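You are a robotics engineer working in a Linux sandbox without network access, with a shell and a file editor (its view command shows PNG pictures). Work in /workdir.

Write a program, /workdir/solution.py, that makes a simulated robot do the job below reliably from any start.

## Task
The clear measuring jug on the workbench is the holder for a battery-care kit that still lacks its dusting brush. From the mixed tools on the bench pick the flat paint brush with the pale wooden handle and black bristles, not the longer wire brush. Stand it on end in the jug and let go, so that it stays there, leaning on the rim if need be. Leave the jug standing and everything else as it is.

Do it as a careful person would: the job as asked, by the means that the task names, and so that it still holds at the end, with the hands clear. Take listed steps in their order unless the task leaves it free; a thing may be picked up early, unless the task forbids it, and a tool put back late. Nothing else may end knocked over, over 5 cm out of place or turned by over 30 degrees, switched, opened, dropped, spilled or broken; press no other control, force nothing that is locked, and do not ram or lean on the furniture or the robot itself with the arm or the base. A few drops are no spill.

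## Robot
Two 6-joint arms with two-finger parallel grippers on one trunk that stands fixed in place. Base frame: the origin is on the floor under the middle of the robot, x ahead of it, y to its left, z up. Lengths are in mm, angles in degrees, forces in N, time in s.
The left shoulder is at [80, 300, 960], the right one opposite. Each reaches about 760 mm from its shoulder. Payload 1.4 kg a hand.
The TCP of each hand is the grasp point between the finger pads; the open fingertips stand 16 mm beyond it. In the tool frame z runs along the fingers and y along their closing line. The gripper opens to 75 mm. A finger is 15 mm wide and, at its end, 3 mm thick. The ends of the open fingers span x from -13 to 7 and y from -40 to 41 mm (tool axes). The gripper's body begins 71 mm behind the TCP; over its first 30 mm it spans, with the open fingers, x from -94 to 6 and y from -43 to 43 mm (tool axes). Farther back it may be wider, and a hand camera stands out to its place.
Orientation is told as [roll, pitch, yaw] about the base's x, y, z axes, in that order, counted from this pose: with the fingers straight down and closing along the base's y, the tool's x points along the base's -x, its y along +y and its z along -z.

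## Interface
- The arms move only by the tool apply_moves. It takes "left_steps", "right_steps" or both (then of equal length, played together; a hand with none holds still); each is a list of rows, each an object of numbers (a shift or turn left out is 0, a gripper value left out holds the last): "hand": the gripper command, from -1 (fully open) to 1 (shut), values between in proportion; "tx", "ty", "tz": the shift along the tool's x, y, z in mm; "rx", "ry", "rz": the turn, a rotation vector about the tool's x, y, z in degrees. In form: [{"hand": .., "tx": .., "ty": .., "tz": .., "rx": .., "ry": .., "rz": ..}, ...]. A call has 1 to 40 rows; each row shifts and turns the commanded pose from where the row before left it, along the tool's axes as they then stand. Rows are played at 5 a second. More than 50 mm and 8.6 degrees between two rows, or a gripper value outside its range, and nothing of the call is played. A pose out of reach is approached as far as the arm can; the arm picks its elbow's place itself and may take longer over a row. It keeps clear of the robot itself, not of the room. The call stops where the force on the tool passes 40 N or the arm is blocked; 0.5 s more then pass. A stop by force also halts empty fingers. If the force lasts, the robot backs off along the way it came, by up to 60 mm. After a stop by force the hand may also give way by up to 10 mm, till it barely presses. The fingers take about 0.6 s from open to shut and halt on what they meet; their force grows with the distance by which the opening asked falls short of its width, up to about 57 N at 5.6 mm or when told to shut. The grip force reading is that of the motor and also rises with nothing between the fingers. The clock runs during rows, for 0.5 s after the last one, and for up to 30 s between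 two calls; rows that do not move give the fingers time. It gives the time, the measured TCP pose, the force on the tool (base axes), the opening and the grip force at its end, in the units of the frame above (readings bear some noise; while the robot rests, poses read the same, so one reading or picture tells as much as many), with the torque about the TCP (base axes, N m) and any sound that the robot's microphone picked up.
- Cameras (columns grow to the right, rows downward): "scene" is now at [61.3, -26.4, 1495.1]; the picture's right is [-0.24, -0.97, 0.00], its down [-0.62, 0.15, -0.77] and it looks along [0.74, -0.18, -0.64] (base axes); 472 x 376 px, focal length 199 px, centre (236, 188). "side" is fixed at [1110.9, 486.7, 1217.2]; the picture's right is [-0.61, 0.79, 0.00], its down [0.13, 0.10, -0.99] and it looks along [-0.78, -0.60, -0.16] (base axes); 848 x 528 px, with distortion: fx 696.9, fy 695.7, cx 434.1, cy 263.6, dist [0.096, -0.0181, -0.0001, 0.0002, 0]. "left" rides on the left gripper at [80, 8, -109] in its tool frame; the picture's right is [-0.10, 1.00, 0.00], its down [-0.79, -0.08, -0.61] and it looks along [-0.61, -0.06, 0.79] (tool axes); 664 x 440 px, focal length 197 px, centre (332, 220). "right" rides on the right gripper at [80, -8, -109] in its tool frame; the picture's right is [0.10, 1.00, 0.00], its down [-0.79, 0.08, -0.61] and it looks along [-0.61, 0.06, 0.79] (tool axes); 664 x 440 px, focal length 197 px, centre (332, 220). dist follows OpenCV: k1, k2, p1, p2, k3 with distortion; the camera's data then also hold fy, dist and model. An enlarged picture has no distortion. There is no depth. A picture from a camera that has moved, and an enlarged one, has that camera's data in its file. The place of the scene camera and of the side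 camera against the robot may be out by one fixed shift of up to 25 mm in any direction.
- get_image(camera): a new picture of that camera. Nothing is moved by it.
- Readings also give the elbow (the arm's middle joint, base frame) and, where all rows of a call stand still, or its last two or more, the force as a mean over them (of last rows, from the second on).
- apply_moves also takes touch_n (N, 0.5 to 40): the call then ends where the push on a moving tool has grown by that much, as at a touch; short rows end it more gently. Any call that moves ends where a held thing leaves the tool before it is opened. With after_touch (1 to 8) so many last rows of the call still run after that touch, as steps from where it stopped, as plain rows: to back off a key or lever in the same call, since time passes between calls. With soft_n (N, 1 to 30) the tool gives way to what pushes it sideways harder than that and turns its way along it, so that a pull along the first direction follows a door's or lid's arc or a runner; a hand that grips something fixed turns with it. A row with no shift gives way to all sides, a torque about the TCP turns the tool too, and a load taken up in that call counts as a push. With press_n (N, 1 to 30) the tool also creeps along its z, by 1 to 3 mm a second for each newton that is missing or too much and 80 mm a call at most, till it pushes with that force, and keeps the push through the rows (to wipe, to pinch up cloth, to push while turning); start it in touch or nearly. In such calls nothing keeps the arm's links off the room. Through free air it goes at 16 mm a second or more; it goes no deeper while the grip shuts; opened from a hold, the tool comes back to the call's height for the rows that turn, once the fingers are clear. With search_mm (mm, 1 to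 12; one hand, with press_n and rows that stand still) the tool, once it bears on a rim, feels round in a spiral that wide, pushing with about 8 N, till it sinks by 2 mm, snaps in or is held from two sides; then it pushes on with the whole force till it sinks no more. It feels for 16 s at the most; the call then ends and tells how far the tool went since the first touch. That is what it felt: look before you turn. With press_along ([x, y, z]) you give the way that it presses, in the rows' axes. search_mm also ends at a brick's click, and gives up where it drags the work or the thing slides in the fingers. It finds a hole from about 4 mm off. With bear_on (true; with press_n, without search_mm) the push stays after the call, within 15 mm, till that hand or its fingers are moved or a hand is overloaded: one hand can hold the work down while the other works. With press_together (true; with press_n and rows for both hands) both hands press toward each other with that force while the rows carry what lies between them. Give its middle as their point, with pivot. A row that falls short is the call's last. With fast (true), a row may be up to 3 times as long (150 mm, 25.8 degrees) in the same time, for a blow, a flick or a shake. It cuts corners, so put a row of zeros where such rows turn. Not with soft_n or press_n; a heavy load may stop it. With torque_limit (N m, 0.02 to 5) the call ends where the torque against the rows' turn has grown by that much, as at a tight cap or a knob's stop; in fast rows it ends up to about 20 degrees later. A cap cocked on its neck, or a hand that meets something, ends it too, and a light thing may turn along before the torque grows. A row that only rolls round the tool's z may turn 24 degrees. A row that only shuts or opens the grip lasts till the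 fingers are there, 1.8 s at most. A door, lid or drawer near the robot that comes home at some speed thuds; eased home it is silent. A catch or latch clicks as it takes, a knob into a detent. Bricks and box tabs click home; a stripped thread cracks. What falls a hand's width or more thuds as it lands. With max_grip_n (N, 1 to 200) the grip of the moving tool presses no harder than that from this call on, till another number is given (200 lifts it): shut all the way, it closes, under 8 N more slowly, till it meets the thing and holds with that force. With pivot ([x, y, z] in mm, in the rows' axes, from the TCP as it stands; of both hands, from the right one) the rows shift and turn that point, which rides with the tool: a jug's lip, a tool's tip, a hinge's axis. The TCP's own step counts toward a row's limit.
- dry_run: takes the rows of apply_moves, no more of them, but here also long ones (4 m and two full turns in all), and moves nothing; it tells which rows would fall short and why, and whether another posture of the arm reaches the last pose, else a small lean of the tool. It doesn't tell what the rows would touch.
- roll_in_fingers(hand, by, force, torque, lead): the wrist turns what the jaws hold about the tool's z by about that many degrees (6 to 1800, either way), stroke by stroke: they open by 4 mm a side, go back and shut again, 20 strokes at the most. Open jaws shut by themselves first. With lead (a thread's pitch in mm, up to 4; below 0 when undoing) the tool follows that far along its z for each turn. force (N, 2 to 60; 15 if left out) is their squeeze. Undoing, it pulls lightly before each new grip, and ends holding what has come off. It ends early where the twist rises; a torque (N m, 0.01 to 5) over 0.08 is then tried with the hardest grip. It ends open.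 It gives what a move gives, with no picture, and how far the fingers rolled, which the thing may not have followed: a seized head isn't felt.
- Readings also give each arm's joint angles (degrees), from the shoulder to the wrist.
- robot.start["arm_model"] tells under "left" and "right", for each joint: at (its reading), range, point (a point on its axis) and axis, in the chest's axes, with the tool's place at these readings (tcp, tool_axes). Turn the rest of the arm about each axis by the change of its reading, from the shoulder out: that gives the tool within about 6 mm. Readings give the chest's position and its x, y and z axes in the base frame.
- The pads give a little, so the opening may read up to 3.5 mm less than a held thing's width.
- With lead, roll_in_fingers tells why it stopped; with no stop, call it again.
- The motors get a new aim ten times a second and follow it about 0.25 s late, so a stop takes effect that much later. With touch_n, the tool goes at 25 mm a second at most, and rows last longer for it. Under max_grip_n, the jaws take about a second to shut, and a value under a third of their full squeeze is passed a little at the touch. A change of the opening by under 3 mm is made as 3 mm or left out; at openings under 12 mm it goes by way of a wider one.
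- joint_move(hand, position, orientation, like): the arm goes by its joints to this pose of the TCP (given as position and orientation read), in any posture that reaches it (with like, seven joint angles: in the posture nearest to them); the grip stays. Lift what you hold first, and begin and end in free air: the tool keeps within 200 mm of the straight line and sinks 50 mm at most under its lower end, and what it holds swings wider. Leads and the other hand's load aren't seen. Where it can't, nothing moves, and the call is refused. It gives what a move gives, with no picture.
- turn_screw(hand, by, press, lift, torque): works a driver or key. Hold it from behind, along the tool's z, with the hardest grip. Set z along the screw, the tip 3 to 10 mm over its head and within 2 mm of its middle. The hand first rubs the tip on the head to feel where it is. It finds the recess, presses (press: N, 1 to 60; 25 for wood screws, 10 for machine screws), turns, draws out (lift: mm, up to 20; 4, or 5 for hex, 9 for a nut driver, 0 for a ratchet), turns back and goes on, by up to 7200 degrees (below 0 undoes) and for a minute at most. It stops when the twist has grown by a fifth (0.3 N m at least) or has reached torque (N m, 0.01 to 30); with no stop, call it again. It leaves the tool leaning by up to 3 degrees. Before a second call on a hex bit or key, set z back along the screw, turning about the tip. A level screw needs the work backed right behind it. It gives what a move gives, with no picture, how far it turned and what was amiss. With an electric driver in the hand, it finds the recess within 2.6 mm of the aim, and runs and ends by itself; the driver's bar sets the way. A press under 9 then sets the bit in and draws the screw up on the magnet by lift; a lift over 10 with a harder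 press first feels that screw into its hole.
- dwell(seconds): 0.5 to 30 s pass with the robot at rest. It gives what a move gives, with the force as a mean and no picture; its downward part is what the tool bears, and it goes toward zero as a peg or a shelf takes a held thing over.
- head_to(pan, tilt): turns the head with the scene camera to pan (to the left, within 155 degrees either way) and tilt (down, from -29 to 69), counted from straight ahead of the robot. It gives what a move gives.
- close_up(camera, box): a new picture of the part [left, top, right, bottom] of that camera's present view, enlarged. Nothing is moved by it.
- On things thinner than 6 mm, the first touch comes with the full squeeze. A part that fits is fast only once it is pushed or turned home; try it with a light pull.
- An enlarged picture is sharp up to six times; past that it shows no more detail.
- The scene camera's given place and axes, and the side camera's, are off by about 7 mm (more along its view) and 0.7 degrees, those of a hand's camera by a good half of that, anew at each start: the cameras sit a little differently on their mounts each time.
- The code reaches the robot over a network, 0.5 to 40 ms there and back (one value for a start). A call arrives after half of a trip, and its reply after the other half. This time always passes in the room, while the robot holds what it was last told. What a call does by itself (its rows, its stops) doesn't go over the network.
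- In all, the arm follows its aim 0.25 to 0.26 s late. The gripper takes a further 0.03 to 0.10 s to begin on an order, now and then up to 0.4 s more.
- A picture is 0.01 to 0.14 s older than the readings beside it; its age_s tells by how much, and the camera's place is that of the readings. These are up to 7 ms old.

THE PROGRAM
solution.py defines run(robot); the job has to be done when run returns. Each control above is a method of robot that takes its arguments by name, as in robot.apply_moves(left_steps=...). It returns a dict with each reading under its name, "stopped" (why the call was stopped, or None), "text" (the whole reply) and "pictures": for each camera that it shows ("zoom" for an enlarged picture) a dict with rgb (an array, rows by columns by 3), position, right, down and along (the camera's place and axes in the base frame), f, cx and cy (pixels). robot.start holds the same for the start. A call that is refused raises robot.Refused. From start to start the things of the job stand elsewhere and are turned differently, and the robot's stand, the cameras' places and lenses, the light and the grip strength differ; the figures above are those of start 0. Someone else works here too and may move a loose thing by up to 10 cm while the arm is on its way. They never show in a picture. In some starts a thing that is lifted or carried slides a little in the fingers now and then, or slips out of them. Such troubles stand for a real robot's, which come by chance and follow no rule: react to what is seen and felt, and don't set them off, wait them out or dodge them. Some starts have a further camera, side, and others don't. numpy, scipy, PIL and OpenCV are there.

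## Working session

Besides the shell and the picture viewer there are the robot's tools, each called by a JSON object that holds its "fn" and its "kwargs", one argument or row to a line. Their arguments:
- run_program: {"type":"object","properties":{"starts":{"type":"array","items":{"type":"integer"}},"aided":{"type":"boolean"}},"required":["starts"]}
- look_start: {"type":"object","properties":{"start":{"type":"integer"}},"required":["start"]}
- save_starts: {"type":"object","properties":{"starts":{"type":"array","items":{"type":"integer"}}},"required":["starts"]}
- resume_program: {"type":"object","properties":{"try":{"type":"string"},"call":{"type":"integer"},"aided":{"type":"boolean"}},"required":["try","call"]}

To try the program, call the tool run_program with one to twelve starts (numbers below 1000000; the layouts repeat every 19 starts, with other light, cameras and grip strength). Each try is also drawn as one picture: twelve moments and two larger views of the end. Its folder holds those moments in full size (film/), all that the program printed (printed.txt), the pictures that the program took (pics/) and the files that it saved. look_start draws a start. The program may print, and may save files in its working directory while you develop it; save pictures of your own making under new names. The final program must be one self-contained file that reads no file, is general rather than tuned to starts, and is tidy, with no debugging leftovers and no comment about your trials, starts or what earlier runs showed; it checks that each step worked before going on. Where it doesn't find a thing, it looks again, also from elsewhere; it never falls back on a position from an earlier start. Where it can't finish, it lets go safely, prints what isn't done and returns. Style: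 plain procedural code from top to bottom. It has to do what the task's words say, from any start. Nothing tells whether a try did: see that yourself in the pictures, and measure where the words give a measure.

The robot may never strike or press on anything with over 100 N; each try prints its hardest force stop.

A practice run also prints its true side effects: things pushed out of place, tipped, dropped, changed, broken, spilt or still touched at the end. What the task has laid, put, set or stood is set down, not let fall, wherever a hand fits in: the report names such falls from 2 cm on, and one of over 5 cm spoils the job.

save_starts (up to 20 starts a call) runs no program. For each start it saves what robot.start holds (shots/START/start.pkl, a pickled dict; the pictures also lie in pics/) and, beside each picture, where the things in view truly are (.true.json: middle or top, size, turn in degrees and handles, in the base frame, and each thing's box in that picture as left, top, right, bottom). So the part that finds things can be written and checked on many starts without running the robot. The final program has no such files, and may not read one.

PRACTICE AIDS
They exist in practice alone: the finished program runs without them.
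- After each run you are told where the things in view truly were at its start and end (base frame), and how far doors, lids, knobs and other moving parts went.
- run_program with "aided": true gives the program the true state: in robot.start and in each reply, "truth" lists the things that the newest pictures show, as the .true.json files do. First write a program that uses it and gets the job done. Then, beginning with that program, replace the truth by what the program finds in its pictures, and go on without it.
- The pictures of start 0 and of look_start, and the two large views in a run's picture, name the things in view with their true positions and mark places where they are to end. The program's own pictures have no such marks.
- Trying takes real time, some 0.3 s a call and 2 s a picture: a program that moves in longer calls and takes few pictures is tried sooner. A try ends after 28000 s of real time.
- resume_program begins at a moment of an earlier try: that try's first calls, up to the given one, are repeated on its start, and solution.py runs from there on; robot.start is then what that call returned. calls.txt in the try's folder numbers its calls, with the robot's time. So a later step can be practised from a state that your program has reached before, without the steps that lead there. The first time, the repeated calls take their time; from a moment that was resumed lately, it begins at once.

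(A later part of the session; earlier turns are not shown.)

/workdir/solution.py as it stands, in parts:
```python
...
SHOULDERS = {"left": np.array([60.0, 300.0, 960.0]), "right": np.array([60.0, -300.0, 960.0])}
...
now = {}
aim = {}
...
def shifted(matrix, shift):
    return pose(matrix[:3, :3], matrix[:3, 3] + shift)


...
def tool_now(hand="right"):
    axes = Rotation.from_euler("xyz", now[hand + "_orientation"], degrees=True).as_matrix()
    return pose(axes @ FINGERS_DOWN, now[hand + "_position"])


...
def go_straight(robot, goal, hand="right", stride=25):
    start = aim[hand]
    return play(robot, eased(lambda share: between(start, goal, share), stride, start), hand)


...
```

{"fn": "run_program", "kwargs": {
  "starts": [191,195,196,197,198,199,200,201,202,204]
}}

```text
start 191: the program ran to its end; ended at 368 s after 310 calls; force stops 0; side effects: none; picture: runs/028_start191/film.png
truly, at the start (base frame, mm): paint brush middle [571.0, -119.0, 828.0], turned -8.0 degrees; measuring jug middle [580.0, 85.0, 892.0], turned -90.0 degrees; cross screwdriver middle [470.0, 170.0, 835.0], turned -90.0 degrees; insulating tape middle [610.0, 250.0, 829.0], turned -90.0 degrees; insulating tape middle [580.0, 100.0, 833.0], turned -90.0 degrees; wing nut of the left red link clamp middle [698.0, 270.0, 827.0], turned to 0.0 degrees (shut 0.0, open 180.0); right bench drawer middle [641.0, -387.0, 701.0], slid to 0.0 (shut 0.0, open 360.0); right red link clamp middle [715.0, -261.0, 827.0], turned 90.0 degrees; left red link clamp middle [715.0, 241.0, 827.0], turned -90.0 degrees; middle bench drawer middle [641.0, 180.0, 701.0], slid to 0.0 (shut 0.0, open 360.0); wing nut of the black inverter clamp middle [723.0, -349.0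, 827.0], turned to 0.0 degrees (shut 0.0, open 180.0); black inverter clamp middle [740.0, -379.0, 827.0], turned -90.0 degrees; wing nut of the left black link clamp middle [768.0, 270.0, 827.0], turned to 0.0 degrees (shut 0.0, open 180.0); multimeter dial middle [785.0, 365.0, 861.0], turned to 0.0 degrees (shut -50.0, open 50.0); right black link clamp middle [785.0, -261.0, 827.0], turned 90.0 degrees; left black link clamp middle [785.0, 241.0, 827.0], turned -90.0 degrees
truly, at the end (base frame, mm): paint brush middle [543.0, 74.0, 949.0], turned 37.0 degrees; measuring jug middle [580.0, 85.0, 892.0], turned -90.0 degrees; cross screwdriver middle [470.0, 170.0, 835.0], turned -90.0 degrees; insulating tape middle [610.0, 250.0, 829.0], turned -90.0 degrees; wing nut of the black inverter clamp middle [723.0, -349.0, 827.0], turned to 0.0 degrees (shut 0.0, open 180.0); wing nut of the left red link clamp middle [698.0, 270.0, 827.0], turned to 0.0 degrees (shut 0.0, open 180.0); black inverter clamp middle [740.0, -379.0, 827.0], turned -90.0 degrees; right bench drawer middle [641.0, -387.0, 701.0], slid to 0.0 (shut 0.0, open 360.0); right red link clamp middle [715.0, -261.0, 827.0], turned 90.0 degrees; left red link clamp middle [715.0, 241.0, 827.0], turned -90.0 degrees; multimeter dial middle [785.0, 365.0, 861.0], turned to 0.0 degrees (shut -50.0, open 50.0); insulating tape middle [580.0, 100.0, 833.0], turned -90.0 degrees
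truly, parts that move: wing nut of the left red link clamp turns from 0 (shut) to 180 (open) degrees: 0 at the start, 0 to 0 on the way, 0 at the end; right bench drawer slides from 0 (shut) to 360 (open) mm: 0 at the start, 0 to 0 on the way, 0 at the end; middle bench drawer slides from 0 (shut) to 360 (open) mm: 0 at the start, 0 to 0 on the way, 0 at the end; wing nut of the black inverter clamp turns from 0 (shut) to 180 (open) degrees: 0 at the start, 0 to 0 on the way, 0 at the end; wing nut of the left black link clamp turns from 0 (shut) to 180 (open) degrees: 0 at the start, 0 to 0 on the way, 0 at the end; multimeter dial turns from -50 (shut) to 50 (open) degrees: 0 at the start, 0 to 0 on the way, 0 at the end; wing nut of the right red link clamp turns from 0 (shut) to 180 (open) degrees: -0 at the start, -0 to -0 on the way, -0 at the end; wing nut of the right black link clamp turns from 0 (shut) to 180 (open) degrees: -0 at the start, -0 to -0 on the way, -0 at the end
The right hand stopped short: stopped in row 8 (right hand): the held thing left the tool; the commanded pose is now the measured one
The brush isn't in the fingers any more.
The right hand stopped short: stopped in row 8 (right hand): the held thing left the tool; the commanded pose is now the measured one
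The brush isn't in the fingers any more.
The brush isn't in the fingers any more.
The right hand stopped short: stopped in row 9 (right hand): the held thing left the tool; the commanded pose is now the measured one
The brush isn't in the fingers any more.
The right hand stopped short: stopped in row 7 (right hand): the held thing left the tool; the commanded pose is now the measured one
The brush isn't in the fingers any more.
The right hand stopped short: stopped in row 8 (right hand): the held thing left the tool; the commanded pose is now the measured one
The brush isn't in the fingers any more.
The brush stands in the jug.

start 195: the program ran to its end; ended at 142 s after 119 calls; force stops 0; side effects: none; picture: runs/028_start195/film.png
truly, at the start (base frame, mm): paint brush middle [639.0, -196.0, 828.0], turned -130.0 degrees; measuring jug middle [630.0, 85.0, 892.0], turned -90.0 degrees; cross screwdriver middle [520.0, 170.0, 835.0], turned -90.0 degrees; insulating tape middle [660.0, 250.0, 829.0], turned -90.0 degrees; insulating tape middle [630.0, 100.0, 833.0], turned -90.0 degrees; right bench drawer middle [691.0, -387.0, 701.0], slid to 0.0 (shut 0.0, open 360.0); wing nut of the left red link clamp middle [748.0, 270.0, 827.0], turned to 0.0 degrees (shut 0.0, open 180.0); middle bench drawer middle [691.0, 180.0, 701.0], slid to 0.0 (shut 0.0, open 360.0); right red link clamp middle [765.0, -261.0, 827.0], turned 90.0 degrees; left red link clamp middle [765.0, 241.0, 827.0], turned -90.0 degrees; wing nut of the black inverter clamp middle [773.0, -349.0, 827.0], turned to 0.0 degrees (shut 0.0, open 180.0); wing nut of the right red link clamp middle [782.0, -291.0, 828.0], turned to -0.0 degrees (shut 0.0, open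 180.0); black inverter clamp middle [790.0, -379.0, 827.0], turned -90.0 degrees; wing nut of the left black link clamp middle [818.0, 270.0, 827.0], turned to 0.0 degrees (shut 0.0, open 180.0); right black link clamp middle [835.0, -261.0, 827.0], turned 90.0 degrees; multimeter dial middle [835.0, 365.0, 861.0], turned to 0.0 degrees (shut -50.0, open 50.0)
truly, at the end (base frame, mm): paint brush middle [613.0, 88.0, 919.0], turned 36.0 degrees; measuring jug middle [630.0, 85.0, 892.0], turned -90.0 degrees; cross screwdriver middle [520.0, 170.0, 835.0], turned -90.0 degrees; insulating tape middle [660.0, 250.0, 829.0], turned -90.0 degrees; wing nut of the black inverter clamp middle [773.0, -349.0, 827.0], turned to 0.0 degrees (shut 0.0, open 180.0); right bench drawer middle [691.0, -387.0, 701.0], slid to 0.0 (shut 0.0, open 360.0)
truly, parts that move: right bench drawer slides from 0 (shut) to 360 (open) mm: 0 at the start, 0 to 0 on the way, 0 at the end; wing nut of the left red link clamp turns from 0 (shut) to 180 (open) degrees: 0 at the start, 0 to 0 on the way, 0 at the end; middle bench drawer slides from 0 (shut) to 360 (open) mm: 0 at the start, 0 to 0 on the way, 0 at the end; wing nut of the black inverter clamp turns from 0 (shut) to 180 (open) degrees: 0 at the start, 0 to 0 on the way, 0 at the end; wing nut of the right red link clamp turns from 0 (shut) to 180 (open) degrees: -0 at the start, -0 to -0 on the way, -0 at the end; wing nut of the left black link clamp turns from 0 (shut) to 180 (open) degrees: 0 at the start, 0 to 0 on the way, 0 at the end; multimeter dial turns from -50 (shut) to 50 (open) degrees: 0 at the start, 0 to 0 on the way, 0 at the end; wing nut of the right black link clamp turns from 0 (shut) to 180 (open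) degrees: -0 at the start, -0 to -0 on the way, -0 at the end
The brush stands in the jug.

start 196: the program ran to its end; ended at 148 s after 124 calls; force stops 0; side effects: none; picture: runs/028_start196/film.png
truly, at the start (base frame, mm): paint brush middle [505.0, -90.0, 828.0], turned 159.0 degrees; measuring jug middle [530.0, 85.0, 892.0], turned -90.0 degrees; cross screwdriver middle [420.0, 170.0, 835.0], turned -90.0 degrees; insulating tape middle [560.0, 250.0, 829.0], turned -90.0 degrees; insulating tape middle [530.0, 100.0, 833.0], turned -90.0 degrees; wing nut of the left red link clamp middle [648.0, 270.0, 827.0], turned to 0.0 degrees (shut 0.0, open 180.0); right red link clamp middle [665.0, -261.0, 827.0], turned 90.0 degrees; left red link clamp middle [665.0, 241.0, 827.0], turned -90.0 degrees; right bench drawer middle [591.0, -387.0, 701.0], slid to 0.0 (shut 0.0, open 360.0); wing nut of the black inverter clamp middle [673.0, -349.0, 827.0], turned to 0.0 degrees (shut 0.0, open 180.0); middle bench drawer middle [591.0, 180.0, 701.0], slid to 0.0 (shut 0.0, open 360.0); black inverter clamp middle [690.0, -379.0, 827.0], turned -90.0 degrees; wing nut of the left black link clamp middle [718.0, 270.0, 827.0], turned to 0.0 degrees (shut 0.0, open 180.0); multimeter dial middle [735.0, 365.0, 861.0], turned to 0.0 degrees (shut -50.0, open 50.0); right black link clamp middle [735.0, -261.0, 827.0], turned 90.0 degrees; left black link clamp middle [735.0, 241.0, 827.0], turned -90.0 degrees
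truly, at the end (base frame, mm): paint brush middle [514.0, 88.0, 919.0], turned 38.0 degrees; measuring jug middle [530.0, 85.0, 892.0], turned -90.0 degrees; insulating tape middle [560.0, 250.0, 829.0], turned -90.0 degrees; cross screwdriver middle [420.0, 170.0, 835.0], turned -90.0 degrees; wing nut of the black inverter clamp middle [673.0, -349.0, 827.0], turned to 0.0 degrees (shut 0.0, open 180.0); wing nut of the left red link clamp middle [648.0, 270.0, 827.0], turned to 0.0 degrees (shut 0.0, open 180.0); black inverter clamp middle [690.0, -379.0, 827.0], turned -90.0 degrees; right bench drawer middle [591.0, -387.0, 701.0], slid to 0.0 (shut 0.0, open 360.0); multimeter dial middle [735.0, 365.0, 861.0], turned to 0.0 degrees (shut -50.0, open 50.0); wing nut of the right red link clamp middle [682.0, -291.0, 828.0], turned to -0.0 degrees (shut 0.0, open 180.0); right red link clamp middle [665.0, -261.0, 827.0], turned 90.0 degrees; left red link clamp middle [665.0, 241.0, 827.0], turned -90.0 degrees; wing nut of the left black link clamp middle [718.0, 270.0, 827.0], turned to 0.0 degrees (shut 0.0, open 180.0); insulating tape middle [520.0, 93.0, 833.0], turned -94.0 degrees; multimeter middle [766.0, 365.0, 837.0], turned -90.0 degrees; right black link clamp middle [735.0, -261.0, 827.0], turned 90.0 degrees
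truly, parts that move: wing nut of the left red link clamp turns from 0 (shut) to 180 (open) degrees: 0 at the start, 0 to 0 on the way, 0 at the end; right bench drawer slides from 0 (shut) to 360 (open) mm: 0 at the start, 0 to 0 on the way, 0 at the end; wing nut of the black inverter clamp turns from 0 (shut) to 180 (open) degrees: 0 at the start, 0 to 0 on the way, 0 at the end; middle bench drawer slides from 0 (shut) to 360 (open) mm: 0 at the start, 0 to 0 on the way, 0 at the end; wing nut of the left black link clamp turns from 0 (shut) to 180 (open) degrees: 0 at the start, 0 to 0 on the way, 0 at the end; multimeter dial turns from -50 (shut) to 50 (open) degrees: 0 at the start, 0 to 0 on the way, 0 at the end; wing nut of the right red link clamp turns from 0 (shut) to 180 (open) degrees: -0 at the start, -0 to -0 on the way, -0 at the end; wing nut of the right black link clamp turns from 0 (shut) to 180 (open) degrees: -0 at the start, -0 to -0 on the way, -0 at the end
The brush stands in the jug.

start 197: the program ran to its end; ended at 170 s after 138 calls; force stops 0; side effects: none; picture: runs/028_start197/film.png
truly, at the start (base frame, mm): paint brush middle [502.0, -110.0, 828.0], turned -178.0 degrees; measuring jug middle [530.0, 135.0, 892.0], turned -90.0 degrees; cross screwdriver middle [420.0, 220.0, 835.0], turned -90.0 degrees; insulating tape middle [560.0, 300.0, 829.0], turned -90.0 degrees; insulating tape middle [530.0, 150.0, 833.0], turned -90.0 degrees; wing nut of the left red link clamp middle [648.0, 320.0, 827.0], turned to 0.0 degrees (shut 0.0, open 180.0); right bench drawer middle [591.0, -337.0, 701.0], slid to 0.0 (shut 0.0, open 360.0); left red link clamp middle [665.0, 291.0, 827.0], turned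 -90.0 degrees; middle bench drawer middle [591.0, 230.0, 701.0], slid to 0.0 (shut 0.0, open 360.0); wing nut of the black inverter clamp middle [673.0, -299.0, 827.0], turned to 0.0 degrees (shut 0.0, open 180.0); right red link clamp middle [665.0, -211.0, 827.0], turned 90.0 degrees; black inverter clamp middle [690.0, -329.0, 827.0], turned -90.0 degrees; wing nut of the left black link clamp middle [718.0, 320.0, 827.0], turned to 0.0 degrees (shut 0.0, open 180.0); left black link clamp middle [735.0, 291.0, 827.0], turned -90.0 degrees; right black link clamp middle [735.0, -211.0, 827.0], turned 90.0 degrees; multimeter dial middle [735.0, 415.0, 861.0], turned to 0.0 degrees (shut -50.0, open 50.0)
truly, at the end (base frame, mm): paint brush middle [498.0, 119.0, 948.0], turned 44.0 degrees; measuring jug middle [530.0, 135.0, 892.0], turned -90.0 degrees; cross screwdriver middle [420.0, 220.0, 835.0], turned -90.0 degrees; insulating tape middle [560.0, 300.0, 829.0], turned -90.0 degrees; wing nut of the left red link clamp middle [648.0, 320.0, 827.0], turned to 0.0 degrees (shut 0.0, open 180.0); left red link clamp middle [665.0, 291.0, 827.0], turned -90.0 degrees; insulating tape middle [530.0, 150.0, 833.0], turned -90.0 degrees; wing nut of the black inverter clamp middle [673.0, -299.0, 827.0], turned to 0.0 degrees (shut 0.0, open 180.0); multimeter dial middle [735.0, 415.0, 861.0], turned to 0.0 degrees (shut -50.0, open 50.0); black inverter clamp middle [690.0, -329.0, 827.0], turned -90.0 degrees; right bench drawer middle [591.0, -337.0, 701.0], slid to 0.0 (shut 0.0, open 360.0); wing nut of the left black link clamp middle [718.0, 320.0, 827.0], turned to 0.0 degrees (shut 0.0, open 180.0); wing nut of the right red link clamp middle [682.0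, -241.0, 828.0], turned to -0.0 degrees (shut 0.0, open 180.0); multimeter middle [766.0, 415.0, 837.0], turned -90.0 degrees; right red link clamp middle [665.0, -211.0, 827.0], turned 90.0 degrees; left black link clamp middle [735.0, 291.0, 827.0], turned -90.0 degrees
truly, parts that move: wing nut of the left red link clamp turns from 0 (shut) to 180 (open) degrees: 0 at the start, 0 to 0 on the way, 0 at the end; right bench drawer slides from 0 (shut) to 360 (open) mm: 0 at the start, 0 to 0 on the way, 0 at the end; middle bench drawer slides from 0 (shut) to 360 (open) mm: 0 at the start, 0 to 0 on the way, 0 at the end; wing nut of the black inverter clamp turns from 0 (shut) to 180 (open) degrees: 0 at the start, 0 to 0 on the way, 0 at the end; wing nut of the left black link clamp turns from 0 (shut) to 180 (open) degrees: 0 at the start, 0 to 0 on the way, 0 at the end; multimeter dial turns from -50 (shut) to 50 (open) degrees: 0 at the start, 0 to 0 on the way, 0 at the end; wing nut of the right red link clamp turns from 0 (shut) to 180 (open) degrees: -0 at the start, -0 to -0 on the way, -0 at the end; wing nut of the right black link clamp turns from 0 (shut) to 180 (open) degrees: -0 at the start, -0 to -0 on the way, -0 at the end
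The hand didn't come to stand over the brush.
The brush stands in the jug.

start 198: the program ran to its end; ended at 342 s after 271 calls; force stops 0; side effects: none; picture: runs/028_start198/film.png
truly, at the start (base frame, mm): paint brush middle [508.0, -260.0, 828.0], turned 166.0 degrees; measuring jug middle [530.0, 35.0, 892.0], turned -90.0 degrees; cross screwdriver middle [420.0, 120.0, 835.0], turned -90.0 degrees; insulating tape middle [560.0, 200.0, 829.0], turned -90.0 degrees; wing nut of the left red link clamp middle [648.0, 220.0, 827.0], turned to 0.0 degrees (shut 0.0, open 180.0); right red link clamp middle [665.0, -311.0, 827.0], turned 90.0 degrees; insulating tape middle [530.0, 50.0, 833.0], turned -90.0 degrees; wing nut of the right red link clamp middle [682.0, -341.0, 828.0], turned to -0.0 degrees (shut 0.0, open 180.0); left red link clamp middle [665.0, 191.0, 827.0], turned -90.0 degrees; wing nut of the black inverter clamp middle [673.0, -399.0, 827.0], turned to 0.0 degrees (shut 0.0, open 180.0); right bench drawer middle [591.0, -437.0, 701.0], slid to 0.0 (shut 0.0, open 360.0); middle bench drawer middle [591.0, 130.0, 701.0], slid to 0.0 (shut 0.0, open 360.0); black inverter clamp middle [690.0, -429.0, 827.0], turned -90.0 degrees; wing nut of the left black link clamp middle [718.0, 220.0, 827.0], turned to 0.0 degrees (shut 0.0, open 180.0); multimeter dial middle [735.0, 315.0, 861.0], turned to 0.0 degrees (shut -50.0, open 50.0); right black link clamp middle [735.0, -311.0, 827.0], turned 90.0 degrees
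truly, at the end (base frame, mm): paint brush middle [494.0, 23.0, 949.0], turned 36.0 degrees; measuring jug middle [530.0, 35.0, 892.0], turned -90.0 degrees; wing nut of the black inverter clamp middle [673.0, -399.0, 827.0], turned to 0.0 degrees (shut 0.0, open 180.0); black inverter clamp middle [690.0, -429.0, 827.0], turned -90.0 degrees; insulating tape middle [560.0, 200.0, 829.0], turned -90.0 degrees; right red link clamp middle [665.0, -311.0, 827.0], turned 90.0 degrees; wing nut of the right red link clamp middle [682.0, -341.0, 828.0], turned to -0.0 degrees (shut 0.0, open 180.0); cross screwdriver middle [420.0, 120.0, 835.0], turned -90.0 degrees; right bench drawer middle [591.0, -437.0, 701.0], slid to 0.0 (shut 0.0, open 360.0); wing nut of the left red link clamp middle [648.0, 220.0, 827.0], turned to 0.0 degrees (shut 0.0, open 180.0); multimeter dial middle [735.0, 315.0, 861.0], turned to 0.0 degrees (shut -50.0, open 50.0); right black link clamp middle [735.0, -311.0, 827.0], turned 90.0 degrees; left red link clamp middle [665.0, 191.0, 827.0], turned -90.0 degrees; multimeter middle [766.0, 315.0, 837.0], turned -90.0 degrees
truly, parts that move: wing nut of the left red link clamp turns from 0 (shut) to 180 (open) degrees: 0 at the start, 0 to 0 on the way, 0 at the end; wing nut of the right red link clamp turns from 0 (shut) to 180 (open) degrees: -0 at the start, -0 to -0 on the way, -0 at the end; wing nut of the black inverter clamp turns from 0 (shut) to 180 (open) degrees: 0 at the start, 0 to 0 on the way, 0 at the end; right bench drawer slides from 0 (shut) to 360 (open) mm: 0 at the start, 0 to 0 on the way, 0 at the end; middle bench drawer slides from 0 (shut) to 360 (open) mm: 0 at the start, 0 to 0 on the way, 0 at the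 end; wing nut of the left black link clamp turns from 0 (shut) to 180 (open) degrees: 0 at the start, 0 to 0 on the way, 0 at the end; multimeter dial turns from -50 (shut) to 50 (open) degrees: 0 at the start, 0 to 0 on the way, 0 at the end; wing nut of the right black link clamp turns from 0 (shut) to 180 (open) degrees: -0 at the start, -0 to -0 on the way, -0 at the end
The hand didn't come to stand over the brush.
The right hand stopped short: stopped in row 9 (right hand): the held thing left the tool; the commanded pose is now the measured one
The brush isn't in the fingers any more.
The right hand stopped short: stopped in row 8 (right hand): the held thing left the tool; the commanded pose is now the measured one
The brush isn't in the fingers any more.
The right hand stopped short: stopped in row 16 (right hand): the held thing left the tool; the commanded pose is now the measured one
The brush isn't in the fingers any more.
The brush stands in the jug.

start 199: the program ran to its end; ended at 143 s after 123 calls; force stops 0; side effects: none; picture: runs/028_start199/film.png
truly, at the start (base frame, mm): paint brush middle [496.0, -259.0, 828.0], turned 54.0 degrees; measuring jug middle [580.0, 35.0, 892.0], turned -90.0 degrees; cross screwdriver middle [470.0, 120.0, 835.0], turned -90.0 degrees; insulating tape middle [610.0, 200.0, 829.0], turned -90.0 degrees; insulating tape middle [580.0, 50.0, 833.0], turned -90.0 degrees; right red link clamp middle [715.0, -311.0, 827.0], turned 90.0 degrees; right bench drawer middle [641.0, -437.0, 701.0], slid to 0.0 (shut 0.0, open 360.0); wing nut of the right red link clamp middle [732.0, -341.0, 828.0], turned to -0.0 degrees (shut 0.0, open 180.0); left red link clamp middle [715.0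, 191.0, 827.0], turned -90.0 degrees; wing nut of the black inverter clamp middle [723.0, -399.0, 827.0], turned to 0.0 degrees (shut 0.0, open 180.0); middle bench drawer middle [641.0, 130.0, 701.0], slid to 0.0 (shut 0.0, open 360.0); black inverter clamp middle [740.0, -429.0, 827.0], turned -90.0 degrees; multimeter dial middle [785.0, 315.0, 861.0], turned to 0.0 degrees (shut -50.0, open 50.0); right black link clamp middle [785.0, -311.0, 827.0], turned 90.0 degrees; left black link clamp middle [785.0, 191.0, 827.0], turned -90.0 degrees; red link cable middle [723.0, -60.0, 826.0]
truly, at the end (base frame, mm): paint brush middle [544.0, 23.0, 949.0], turned 34.0 degrees; measuring jug middle [580.0, 35.0, 892.0], turned -90.0 degrees; cross screwdriver middle [470.0, 120.0, 835.0], turned -90.0 degrees; insulating tape middle [610.0, 200.0, 829.0], turned -90.0 degrees; wing nut of the black inverter clamp middle [723.0, -399.0, 827.0], turned to 0.0 degrees (shut 0.0, open 180.0); black inverter clamp middle [740.0, -429.0, 827.0], turned -90.0 degrees; right red link clamp middle [715.0, -311.0, 827.0], turned 90.0 degrees; right bench drawer middle [641.0, -437.0, 701.0], slid to 0.0 (shut 0.0, open 360.0); wing nut of the right red link clamp middle [732.0, -341.0, 828.0], turned to -0.0 degrees (shut 0.0, open 180.0)
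truly, parts that move: right bench drawer slides from 0 (shut) to 360 (open) mm: 0 at the start, 0 to 0 on the way, 0 at the end; wing nut of the right red link clamp turns from 0 (shut) to 180 (open) degrees: -0 at the start, -0 to -0 on the way, -0 at the end; wing nut of the black inverter clamp turns from 0 (shut) to 180 (open) degrees: 0 at the start, 0 to 0 on the way, 0 at the end; middle bench drawer slides from 0 (shut) to 360 (open) mm: 0 at the start, 0 to 0 on the way, 0 at the end; multimeter dial turns from -50 (shut) to 50 (open) degrees: 0 at the start, 0 to 0 on the way, 0 at the end; wing nut of the left red link clamp turns from 0 (shut) to 180 (open) degrees: 0 at the start, 0 to 0 on the way, 0 at the end; wing nut of the right black link clamp turns from 0 (shut) to 180 (open) degrees: -0 at the start, -0 to -0 on the way, -0 at the end; wing nut of the left black link clamp turns from 0 (shut) to 180 (open) degrees: 0 at the start, 0 to 0 on the way, 0 at the end
The brush stands in the jug.

start 200: the program ran to its end; ended at 141 s after 118 calls; force stops 0; side effects: none; picture: runs/028_start200/film.png
truly, at the start (base frame, mm): paint brush middle [570.0, -195.0, 828.0], turned -117.0 degrees; measuring jug middle [580.0, 85.0, 892.0], turned -90.0 degrees; cross screwdriver middle [470.0, 170.0, 835.0], turned -90.0 degrees; insulating tape middle [610.0, 250.0, 829.0], turned -90.0 degrees; insulating tape middle [580.0, 100.0, 833.0], turned -90.0 degrees; wing nut of the left red link clamp middle [698.0, 270.0, 827.0], turned to 0.0 degrees (shut 0.0, open 180.0); right bench drawer middle [641.0, -387.0, 701.0], slid to 0.0 (shut 0.0, open 360.0); right red link clamp middle [715.0, -261.0, 827.0], turned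 90.0 degrees; middle bench drawer middle [641.0, 180.0, 701.0], slid to 0.0 (shut 0.0, open 360.0); left red link clamp middle [715.0, 241.0, 827.0], turned -90.0 degrees; wing nut of the black inverter clamp middle [723.0, -349.0, 827.0], turned to 0.0 degrees (shut 0.0, open 180.0); wing nut of the right red link clamp middle [732.0, -291.0, 828.0], turned to -0.0 degrees (shut 0.0, open 180.0); black inverter clamp middle [740.0, -379.0, 827.0], turned -90.0 degrees; wing nut of the left black link clamp middle [768.0, 270.0, 827.0], turned to 0.0 degrees (shut 0.0, open 180.0); right black link clamp middle [785.0, -261.0, 827.0], turned 90.0 degrees; multimeter dial middle [785.0, 365.0, 861.0], turned to 0.0 degrees (shut -50.0, open 50.0)
truly, at the end (base frame, mm): paint brush middle [544.0, 74.0, 949.0], turned 37.0 degrees; measuring jug middle [580.0, 85.0, 892.0], turned -90.0 degrees; cross screwdriver middle [470.0, 170.0, 835.0], turned -90.0 degrees; insulating tape middle [610.0, 250.0, 829.0], turned -90.0 degrees; wing nut of the black inverter clamp middle [723.0, -349.0, 827.0], turned to 0.0 degrees (shut 0.0, open 180.0); wing nut of the left red link clamp middle [698.0, 270.0, 827.0], turned to 0.0 degrees (shut 0.0, open 180.0); black inverter clamp middle [740.0, -379.0, 827.0], turned -90.0 degrees; right bench drawer middle [641.0, -387.0, 701.0], slid to 0.0 (shut 0.0, open 360.0); right red link clamp middle [715.0, -261.0, 827.0], turned 90.0 degrees; wing nut of the right red link clamp middle [732.0, -291.0, 828.0], turned to -0.0 degrees (shut 0.0, open 180.0); left red link clamp middle [715.0, 241.0, 827.0], turned -90.0 degrees; multimeter dial middle [785.0, 365.0, 861.0], turned to 0.0 degrees (shut -50.0, open 50.0); insulating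 tape middle [580.0, 100.0, 833.0], turned -90.0 degrees
truly, parts that move: wing nut of the left red link clamp turns from 0 (shut) to 180 (open) degrees: 0 at the start, 0 to 0 on the way, 0 at the end; right bench drawer slides from 0 (shut) to 360 (open) mm: 0 at the start, 0 to 0 on the way, 0 at the end; middle bench drawer slides from 0 (shut) to 360 (open) mm: 0 at the start, 0 to 0 on the way, 0 at the end; wing nut of the black inverter clamp turns from 0 (shut) to 180 (open) degrees: 0 at the start, 0 to 0 on the way, 0 at the end; wing nut of the right red link clamp turns from 0 (shut) to 180 (open) degrees: -0 at the start, -0 to -0 on the way, -0 at the end; wing nut of the left black link clamp turns from 0 (shut) to 180 (open) degrees: 0 at the start, 0 to 0 on the way, 0 at the end; multimeter dial turns from -50 (shut) to 50 (open) degrees: 0 at the start, 0 to 0 on the way, 0 at the end; wing nut of the right black link clamp turns from 0 (shut) to 180 (open) degrees: -0 at the start, -0 to -0 on the way, -0 at the end
The brush stands in the jug.

start 201: the program ran to its end; ended at 204 s after 160 calls; force stops 0; side effects: none; picture: runs/028_start201/film.png
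truly, at the start (base frame, mm): paint brush middle [561.0, -103.0, 828.0], turned -90.0 degrees; measuring jug middle [580.0, 135.0, 892.0], turned -90.0 degrees; cross screwdriver middle [470.0, 220.0, 835.0], turned -90.0 degrees; insulating tape middle [610.0, 300.0, 829.0], turned -90.0 degrees; insulating tape middle [580.0, 150.0, 833.0], turned -90.0 degrees; right bench drawer middle [641.0, -337.0, 701.0], slid to 0.0 (shut 0.0, open 360.0); middle bench drawer middle [641.0, 230.0, 701.0], slid to 0.0 (shut 0.0, open 360.0); left red link clamp middle [715.0, 291.0, 827.0], turned -90.0 degrees; wing nut of the black inverter clamp middle [723.0, -299.0, 827.0], turned to 0.0 degrees (shut 0.0, open 180.0); right red link clamp middle [715.0, -211.0, 827.0], turned 90.0 degrees; wing nut of the right red link clamp middle [732.0, -241.0, 828.0], turned to -0.0 degrees (shut 0.0, open 180.0); black inverter clamp middle [740.0, -329.0, 827.0], turned -90.0 degrees; left black link clamp middle [785.0, 291.0, 827.0], turned -90.0 degrees; right black link clamp middle [785.0, -211.0, 827.0], turned 90.0 degrees; multimeter dial middle [785.0, 415.0, 861.0], turned to 0.0 degrees (shut -50.0, open 50.0); red link cable middle [723.0, 40.0, 826.0]
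truly, at the end (base frame, mm): paint brush middle [544.0, 123.0, 949.0], turned 37.0 degrees; measuring jug middle [580.0, 135.0, 892.0], turned -90.0 degrees; cross screwdriver middle [470.0, 220.0, 835.0], turned -90.0 degrees; insulating tape middle [610.0, 300.0, 829.0], turned -90.0 degrees; insulating tape middle [580.0, 150.0, 833.0], turned -90.0 degrees; left red link clamp middle [715.0, 291.0, 827.0], turned -90.0 degrees; wing nut of the black inverter clamp middle [723.0, -299.0, 827.0], turned to 0.0 degrees (shut 0.0, open 180.0); black inverter clamp middle [740.0, -329.0, 827.0], turned -90.0 degrees; right bench drawer middle [641.0, -337.0, 701.0], slid to 0.0 (shut 0.0, open 360.0); multimeter dial middle [785.0, 415.0, 861.0], turned to 0.0 degrees (shut -50.0, open 50.0); wing nut of the right red link clamp middle [732.0, -241.0, 828.0], turned to -0.0 degrees (shut 0.0, open 180.0); right red link clamp middle [715.0, -211.0, 827.0], turned 90.0 degrees
truly, parts that move: right bench drawer slides from 0 (shut) to 360 (open) mm: 0 at the start, 0 to 0 on the way, 0 at the end; middle bench drawer slides from 0 (shut) to 360 (open) mm: 0 at the start, 0 to 0 on the way, 0 at the end; wing nut of the black inverter clamp turns from 0 (shut) to 180 (open) degrees: 0 at the start, 0 to 0 on the way, 0 at the end; wing nut of the right red link clamp turns from 0 (shut) to 180 (open) degrees: -0 at the start, -0 to -0 on the way, -0 at the end; multimeter dial turns from -50 (shut) to 50 (open) degrees: 0 at the start, 0 to 0 on the way, 0 at the end; wing nut of the left red link clamp turns from 0 (shut) to 180 (open) degrees: 0 at the start, 0 to 0 on the way, 0 at the end; wing nut of the left black link clamp turns from 0 (shut) to 180 (open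) degrees: 0 at the start, 0 to 0 on the way, 0 at the end; wing nut of the right black link clamp turns from 0 (shut) to 180 (open) degrees: -0 at the start, -0 to -0 on the way, -0 at the end
The hand didn't come to stand over the brush.
The brush stands in the jug.

start 202: the program ran to its end; ended at 164 s after 136 calls; force stops 0; side effects: none; picture: runs/028_start202/film.png
truly, at the start (base frame, mm): paint brush middle [540.0, -290.0, 828.0], turned -160.0 degrees; measuring jug middle [580.0, 35.0, 892.0], turned -90.0 degrees; cross screwdriver middle [470.0, 120.0, 835.0], turned -90.0 degrees; insulating tape middle [610.0, 200.0, 829.0], turned -90.0 degrees; insulating tape middle [580.0, 50.0, 833.0], turned -90.0 degrees; wing nut of the left red link clamp middle [698.0, 220.0, 827.0], turned to 0.0 degrees (shut 0.0, open 180.0); left red link clamp middle [715.0, 191.0, 827.0], turned -90.0 degrees; middle bench drawer middle [641.0, 130.0, 701.0], slid to 0.0 (shut 0.0, open 360.0); wing nut of the left black link clamp middle [768.0, 220.0, 827.0], turned to 0.0 degrees (shut 0.0, open 180.0); multimeter dial middle [785.0, 315.0, 861.0], turned to 0.0 degrees (shut -50.0, open 50.0); left black link clamp middle [785.0, 191.0, 827.0], turned -90.0 degrees; multimeter middle [816.0, 315.0, 837.0], turned -90.0 degrees; right bench drawer middle [641.0, -437.0, 701.0], slid to 0.0 (shut 0.0, open 360.0)
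truly, at the end (base frame, mm): paint brush middle [563.0, 39.0, 919.0], turned 35.0 degrees; measuring jug middle [580.0, 35.0, 892.0], turned -90.0 degrees; cross screwdriver middle [470.0, 120.0, 835.0], turned -90.0 degrees; insulating tape middle [610.0, 200.0, 829.0], turned -90.0 degrees; wing nut of the black inverter clamp middle [723.0, -399.0, 827.0], turned to 0.0 degrees (shut 0.0, open 180.0); black inverter clamp middle [740.0, -429.0, 827.0], turned -90.0 degrees; right red link clamp middle [715.0, -311.0, 827.0], turned 90.0 degrees; right bench drawer middle [641.0, -437.0, 701.0], slid to 0.0 (shut 0.0, open 360.0); wing nut of the right red link clamp middle [732.0, -341.0, 828.0], turned to -0.0 degrees (shut 0.0, open 180.0); wing nut of the left red link clamp middle [698.0, 220.0, 827.0], turned to 0.0 degrees (shut 0.0, open 180.0); multimeter dial middle [785.0, 315.0, 861.0], turned to 0.0 degrees (shut -50.0, open 50.0)
truly, parts that move: wing nut of the left red link clamp turns from 0 (shut) to 180 (open) degrees: 0 at the start, 0 to 0 on the way, 0 at the end; middle bench drawer slides from 0 (shut) to 360 (open) mm: 0 at the start, 0 to 0 on the way, 0 at the end; wing nut of the left black link clamp turns from 0 (shut) to 180 (open) degrees: 0 at the start, 0 to 0 on the way, 0 at the end; multimeter dial turns from -50 (shut) to 50 (open) degrees: 0 at the start, 0 to 0 on the way, 0 at the end; right bench drawer slides from 0 (shut) to 360 (open) mm: 0 at the start, 0 to 0 on the way, 0 at the end; wing nut of the black inverter clamp turns from 0 (shut) to 180 (open) degrees: 0 at the start, 0 to 0 on the way, 0 at the end; wing nut of the right red link clamp turns from 0 (shut) to 180 (open) degrees: -0 at the start, -0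 to -0 on the way, -0 at the end; wing nut of the right black link clamp turns from 0 (shut) to 180 (open) degrees: -0 at the start, -0 to -0 on the way, -0 at the end
The hand didn't come to stand over the brush.
The brush stands in the jug.

start 204: the program ran to its end; ended at 139 s after 96 calls; force stops 0; side effects: none; picture: runs/028_start204/film.png
truly, at the start (base frame, mm): paint brush middle [498.0, -135.0, 828.0], turned -55.0 degrees; measuring jug middle [580.0, 135.0, 892.0], turned -90.0 degrees; cross screwdriver middle [470.0, 220.0, 835.0], turned -90.0 degrees; insulating tape middle [610.0, 300.0, 829.0], turned -90.0 degrees; insulating tape middle [580.0, 150.0, 833.0], turned -90.0 degrees; right bench drawer middle [641.0, -337.0, 701.0], slid to 0.0 (shut 0.0, open 360.0); middle bench drawer middle [641.0, 230.0, 701.0], slid to 0.0 (shut 0.0, open 360.0); left red link clamp middle [715.0, 291.0, 827.0], turned -90.0 degrees; wing nut of the black inverter clamp middle [723.0, -299.0, 827.0], turned to 0.0 degrees (shut 0.0, open 180.0); right red link clamp middle [715.0, -211.0, 827.0], turned 90.0 degrees; wing nut of the right red link clamp middle [732.0, -241.0, 828.0], turned to -0.0 degrees (shut 0.0, open 180.0); black inverter clamp middle [740.0, -329.0, 827.0], turned -90.0 degrees; left black link clamp middle [785.0, 291.0, 827.0], turned -90.0 degrees; right black link clamp middle [785.0, -211.0, 827.0], turned 90.0 degrees; multimeter dial middle [785.0, 415.0, 861.0], turned to 0.0 degrees (shut -50.0, open 50.0); wing nut of the right black link clamp middle [802.0, -241.0, 828.0], turned to -0.0 degrees (shut 0.0, open 180.0)
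truly, at the end (base frame, mm): paint brush middle [546.0, 121.0, 949.0], turned 40.0 degrees; measuring jug middle [580.0, 135.0, 892.0], turned -90.0 degrees; cross screwdriver middle [470.0, 220.0, 835.0], turned -90.0 degrees; insulating tape middle [610.0, 300.0, 829.0], turned -90.0 degrees; insulating tape middle [580.0, 150.0, 833.0], turned -90.0 degrees; left red link clamp middle [715.0, 291.0, 827.0], turned -90.0 degrees; wing nut of the black inverter clamp middle [723.0, -299.0, 827.0], turned to 0.0 degrees (shut 0.0, open 180.0); black inverter clamp middle [740.0, -329.0, 827.0], turned -90.0 degrees; right bench drawer middle [641.0, -337.0, 701.0], slid to 0.0 (shut 0.0, open 360.0); multimeter dial middle [785.0, 415.0, 861.0], turned to 0.0 degrees (shut -50.0, open 50.0); wing nut of the right red link clamp middle [732.0, -241.0, 828.0], turned to -0.0 degrees (shut 0.0, open 180.0); right red link clamp middle [715.0, -211.0, 827.0], turned 90.0 degrees
truly, parts that move: right bench drawer slides from 0 (shut) to 360 (open) mm: 0 at the start, 0 to 0 on the way, 0 at the end; middle bench drawer slides from 0 (shut) to 360 (open) mm: 0 at the start, 0 to 0 on the way, 0 at the end; wing nut of the black inverter clamp turns from 0 (shut) to 180 (open) degrees: 0 at the start, 0 to 0 on the way, 0 at the end; wing nut of the right red link clamp turns from 0 (shut) to 180 (open) degrees: -0 at the start, -0 to -0 on the way, -0 at the end; multimeter dial turns from -50 (shut) to 50 (open) degrees: 0 at the start, 0 to 0 on the way, 0 at the end; wing nut of the right black link clamp turns from 0 (shut) to 180 (open) degrees: -0 at the start, -0 to -0 on the way, -0 at the end; wing nut of the left red link clamp turns from 0 (shut) to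 180 (open) degrees: 0 at the start, 0 to 0 on the way, 0 at the end; wing nut of the left black link clamp turns from 0 (shut) to 180 (open) degrees: 0 at the start, 0 to 0 on the way, 0 at the end
The hand didn't come to stand over the brush.
The brush stands in the jug.
```

```bash
cd /workdir; for s in 191 198; do python - <<EOF
import itertools
L=[l.split() for l in open('runs/028_start$s/calls.txt')]
out=[]
for k,g in itertools.groupby(L,key=lambda l:l[3] if len(l)>3 else ''):
    g=list(g); out.append('%s%d'%({'apply_moves':'m','get_image':'I','close_up':'C','head_to':'H'}.get(k,k),len(g))+('@%s/%.0f'%(g[0][0],float(g[0][1])) if k=='dwell' else ''))
print(' '.join(out).replace('H1 I1 C1 I1 C1 I1 C1','\nSURVEY')); print()
EOF
done
```

```text
m5 
SURVEY m1 I1 m4 I1 m18 dwell1@38/40 m3 
SURVEY m1 I1 m3 I1 m15 dwell1@70/76 m3 
SURVEY m1 I1 m2 I1 m13 dwell1@99/108 m3 
SURVEY m1 I1 m3 I1 m13 dwell1@129/141 m3 
SURVEY m1 I1 m4 I1 m11 dwell1@158/173 m3 
SURVEY m1 I1 m5 I1 m15 dwell1@192/208 m16 
SURVEY m2 I1 m2 I1 m11 dwell1@233/264 m4 
SURVEY m2 I1 m2 I1 m12 dwell1@263/311 m2 dwell1@266/325 I1 dwell1@268/326 I1 C1 I1 C1 m4 dwell1@277/332 I1 C1 I1 C1 m3 I1 C1 I1 C1 dwell1@289/338 m8 dwell1@298/346 m6 I1 C1 I1 C1 m2

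m5 
SURVEY m1 I1 m2 I1 m3 
SURVEY m1 I1 m2 I1 m11 dwell1@44/49 m1 dwell1@46/54 m3 
SURVEY m1 I1 m2 I1 m11 dwell1@73/84 m16 
SURVEY m2 I1 m2 I1 m12 dwell1@115/135 m4 
SURVEY m2 I1 m2 I1 m11 dwell1@144/180 m1 dwell1@146/185 m7 
SURVEY m1 I1 m2 I1 m12 dwell1@178/229 m14 
SURVEY m2 I1 m2 I1 m13 dwell1@219/281 m2 dwell1@222/295 I1 dwell1@224/296 I1 C1 I1 C1 m3 dwell1@232/302 I1 C1 I1 C1 m3 I1 C1 I1 C1 dwell1@244/308 m14 dwell1@259/321 m6 I1 C1 I1 C1 m2
```

View /workdir/runs/028_start191/film.png

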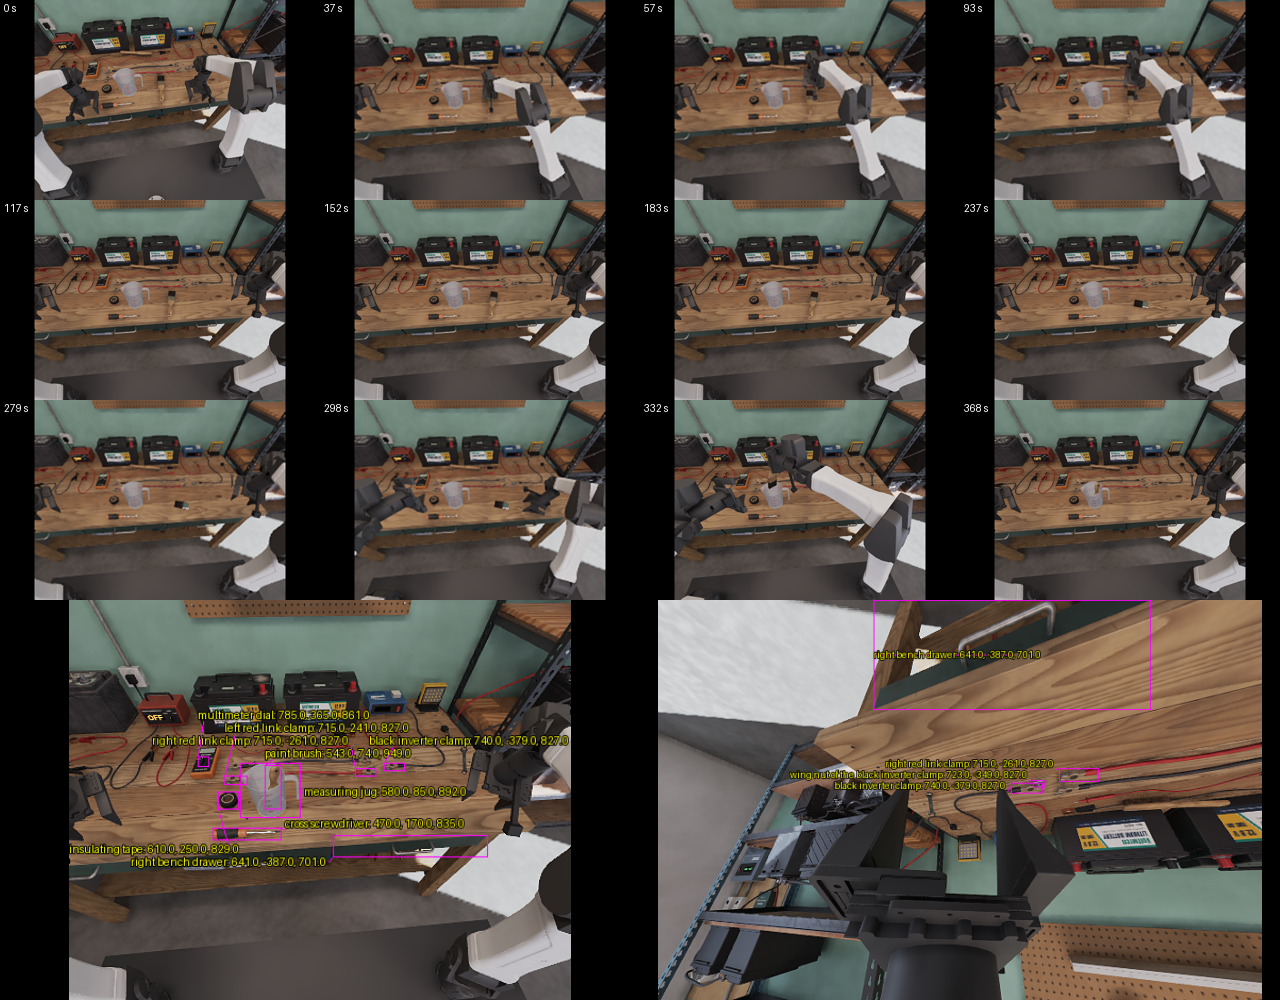

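```bash
cd /workdir; cat >> solution.py <<'EOF'


np.set_printoptions(precision=1, suppress=True, linewidth=200)
def run(robot):
    now.update(robot.start); aim.update({hand: tool_now(hand) for hand in SHOULDERS})
    ims = []
    def tell(tag):
        r = robot.get_image(camera='right'); b = [t for t in r['truth'] if t['name'] == 'paint brush']
        print(tag, now['time'], 'tcp', tool_now()[:3, 3], 'open', now['right_opening'], 'grip', now['right_gripper_force'], b and (b[0]['centre'], b[0]['handles']))
        ims.append(robot.close_up(camera='right', box=[212, 140, 452, 300])['pictures']['zoom']['rgb'])
    tell('gripped')
    go_straight(robot, shifted(tool_now(), 14 * Z), stride=12); tell('up14')
    go_straight(robot, shifted(aim['right'], 34 * Z), stride=12); tell('up48')
    cv2.imwrite('grip.png', np.hstack([cv2.resize(i, (480, 320)) for i in ims])[..., ::-1])
EOF
python -m py_compile solution.py
```

```text
(no output)
```

{"fn": "resume_program", "kwargs": {
  "try": "028_start191",
  "call": 68,
  "aided": true
}}

```text
start 191: the program ran to its end; ended at 76 s after 8 calls; force stops 0; side effects: none; picture: runs/029_start191/film.png
truly, at the start (base frame, mm): paint brush middle [571.0, -119.0, 828.0], turned -8.0 degrees; measuring jug middle [580.0, 85.0, 892.0], turned -90.0 degrees; cross screwdriver middle [470.0, 170.0, 835.0], turned -90.0 degrees; insulating tape middle [610.0, 250.0, 829.0], turned -90.0 degrees; insulating tape middle [580.0, 100.0, 833.0], turned -90.0 degrees; wing nut of the left red link clamp middle [698.0, 270.0, 827.0], turned to 0.0 degrees (shut 0.0, open 180.0); right bench drawer middle [641.0, -387.0, 701.0], slid to 0.0 (shut 0.0, open 360.0); right red link clamp middle [715.0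, -261.0, 827.0], turned 90.0 degrees; left red link clamp middle [715.0, 241.0, 827.0], turned -90.0 degrees; middle bench drawer middle [641.0, 180.0, 701.0], slid to 0.0 (shut 0.0, open 360.0); wing nut of the black inverter clamp middle [723.0, -349.0, 827.0], turned to 0.0 degrees (shut 0.0, open 180.0); black inverter clamp middle [740.0, -379.0, 827.0], turned -90.0 degrees; wing nut of the left black link clamp middle [768.0, 270.0, 827.0], turned to 0.0 degrees (shut 0.0, open 180.0); multimeter dial middle [785.0, 365.0, 861.0], turned to 0.0 degrees (shut -50.0, open 50.0); right black link clamp middle [785.0, -261.0, 827.0], turned 90.0 degrees; left black link clamp middle [785.0, 241.0, 827.0], turned -90.0 degrees
truly, at the end (base frame, mm): paint brush middle [559.0, -143.0, 828.0], turned -11.0 degrees; measuring jug middle [580.0, 85.0, 892.0], turned -90.0 degrees; right red link clamp middle [715.0, -261.0, 827.0], turned 90.0 degrees; red link cable middle [723.0, -10.0, 826.0]; wing nut of the right red link clamp middle [732.0, -291.0, 828.0], turned to -0.0 degrees (shut 0.0, open 180.0); right black link clamp middle [785.0, -261.0, 827.0], turned 90.0 degrees; wing nut of the black inverter clamp middle [723.0, -349.0, 827.0], turned to 0.0 degrees (shut 0.0, open 180.0); insulating tape middle [580.0, 100.0, 833.0], turned -90.0 degrees; black link cable middle [793.0, -10.0, 826.0]; black inverter clamp middle [740.0, -379.0, 827.0], turned -90.0 degrees; right bench drawer middle [641.0, -387.0, 701.0], slid to 0.0 (shut 0.0, open 360.0); cross screwdriver middle [470.0, 170.0, 835.0], turned -90.0 degrees; insulating tape middle [610.0, 250.0, 829.0], turned -90.0 degrees; middle bench drawer middle [641.0, 180.0, 701.0], slid to 0.0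 (shut 0.0, open 360.0); wire brush middle [958.0, 30.0, 840.0], turned -100.0 degrees; wing nut of the left red link clamp middle [698.0, 270.0, 827.0], turned to 0.0 degrees (shut 0.0, open 180.0)
truly, parts that move: wing nut of the left red link clamp turns from 0 (shut) to 180 (open) degrees: 0 at the start, 0 to 0 on the way, 0 at the end; right bench drawer slides from 0 (shut) to 360 (open) mm: 0 at the start, 0 to 0 on the way, 0 at the end; middle bench drawer slides from 0 (shut) to 360 (open) mm: 0 at the start, 0 to 0 on the way, 0 at the end; wing nut of the black inverter clamp turns from 0 (shut) to 180 (open) degrees: 0 at the start, 0 to 0 on the way, 0 at the end; wing nut of the left black link clamp turns from 0 (shut) to 180 (open) degrees: 0 at the start, 0 to 0 on the way, 0 at the end; multimeter dial turns from -50 (shut) to 50 (open) degrees: 0 at the start, 0 to 0 on the way, 0 at the end; wing nut of the right red link clamp turns from 0 (shut) to 180 (open) degrees: -0 at the start, -0 to -0 on the way, -0 at the end
gripped 72.5 tcp [ 591.2 -146.1  838.9] open 50.5 grip 57.8 ([562.0, -144.0, 828.0], [[499.0, -131.0, 828.0]])
up14 73.4 tcp [ 588.4 -145.9  839.8] open 50.5 grip 58.0 ([559.0, -143.0, 829.0], [[496.0, -130.0, 829.0]])
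The right hand stopped short: stopped in row 5 (right hand): the held thing left the tool; the commanded pose is now the measured one
up48 75.5 tcp [ 589.2 -145.3  865. ] open 0.0 grip 39.7 ([559.0, -143.0, 828.0], [[495.0, -130.0, 828.0]])
```

```bash
cd /workdir; cp final_candidate1.py solution.py; md5sum solution.py; ls runs/029*/
```

```text
2125a2e09d3e5cd25221f0d8838e5094  solution.py
calls.txt
film
film.png
grip.png
pics
printed.txt
solution.py
```

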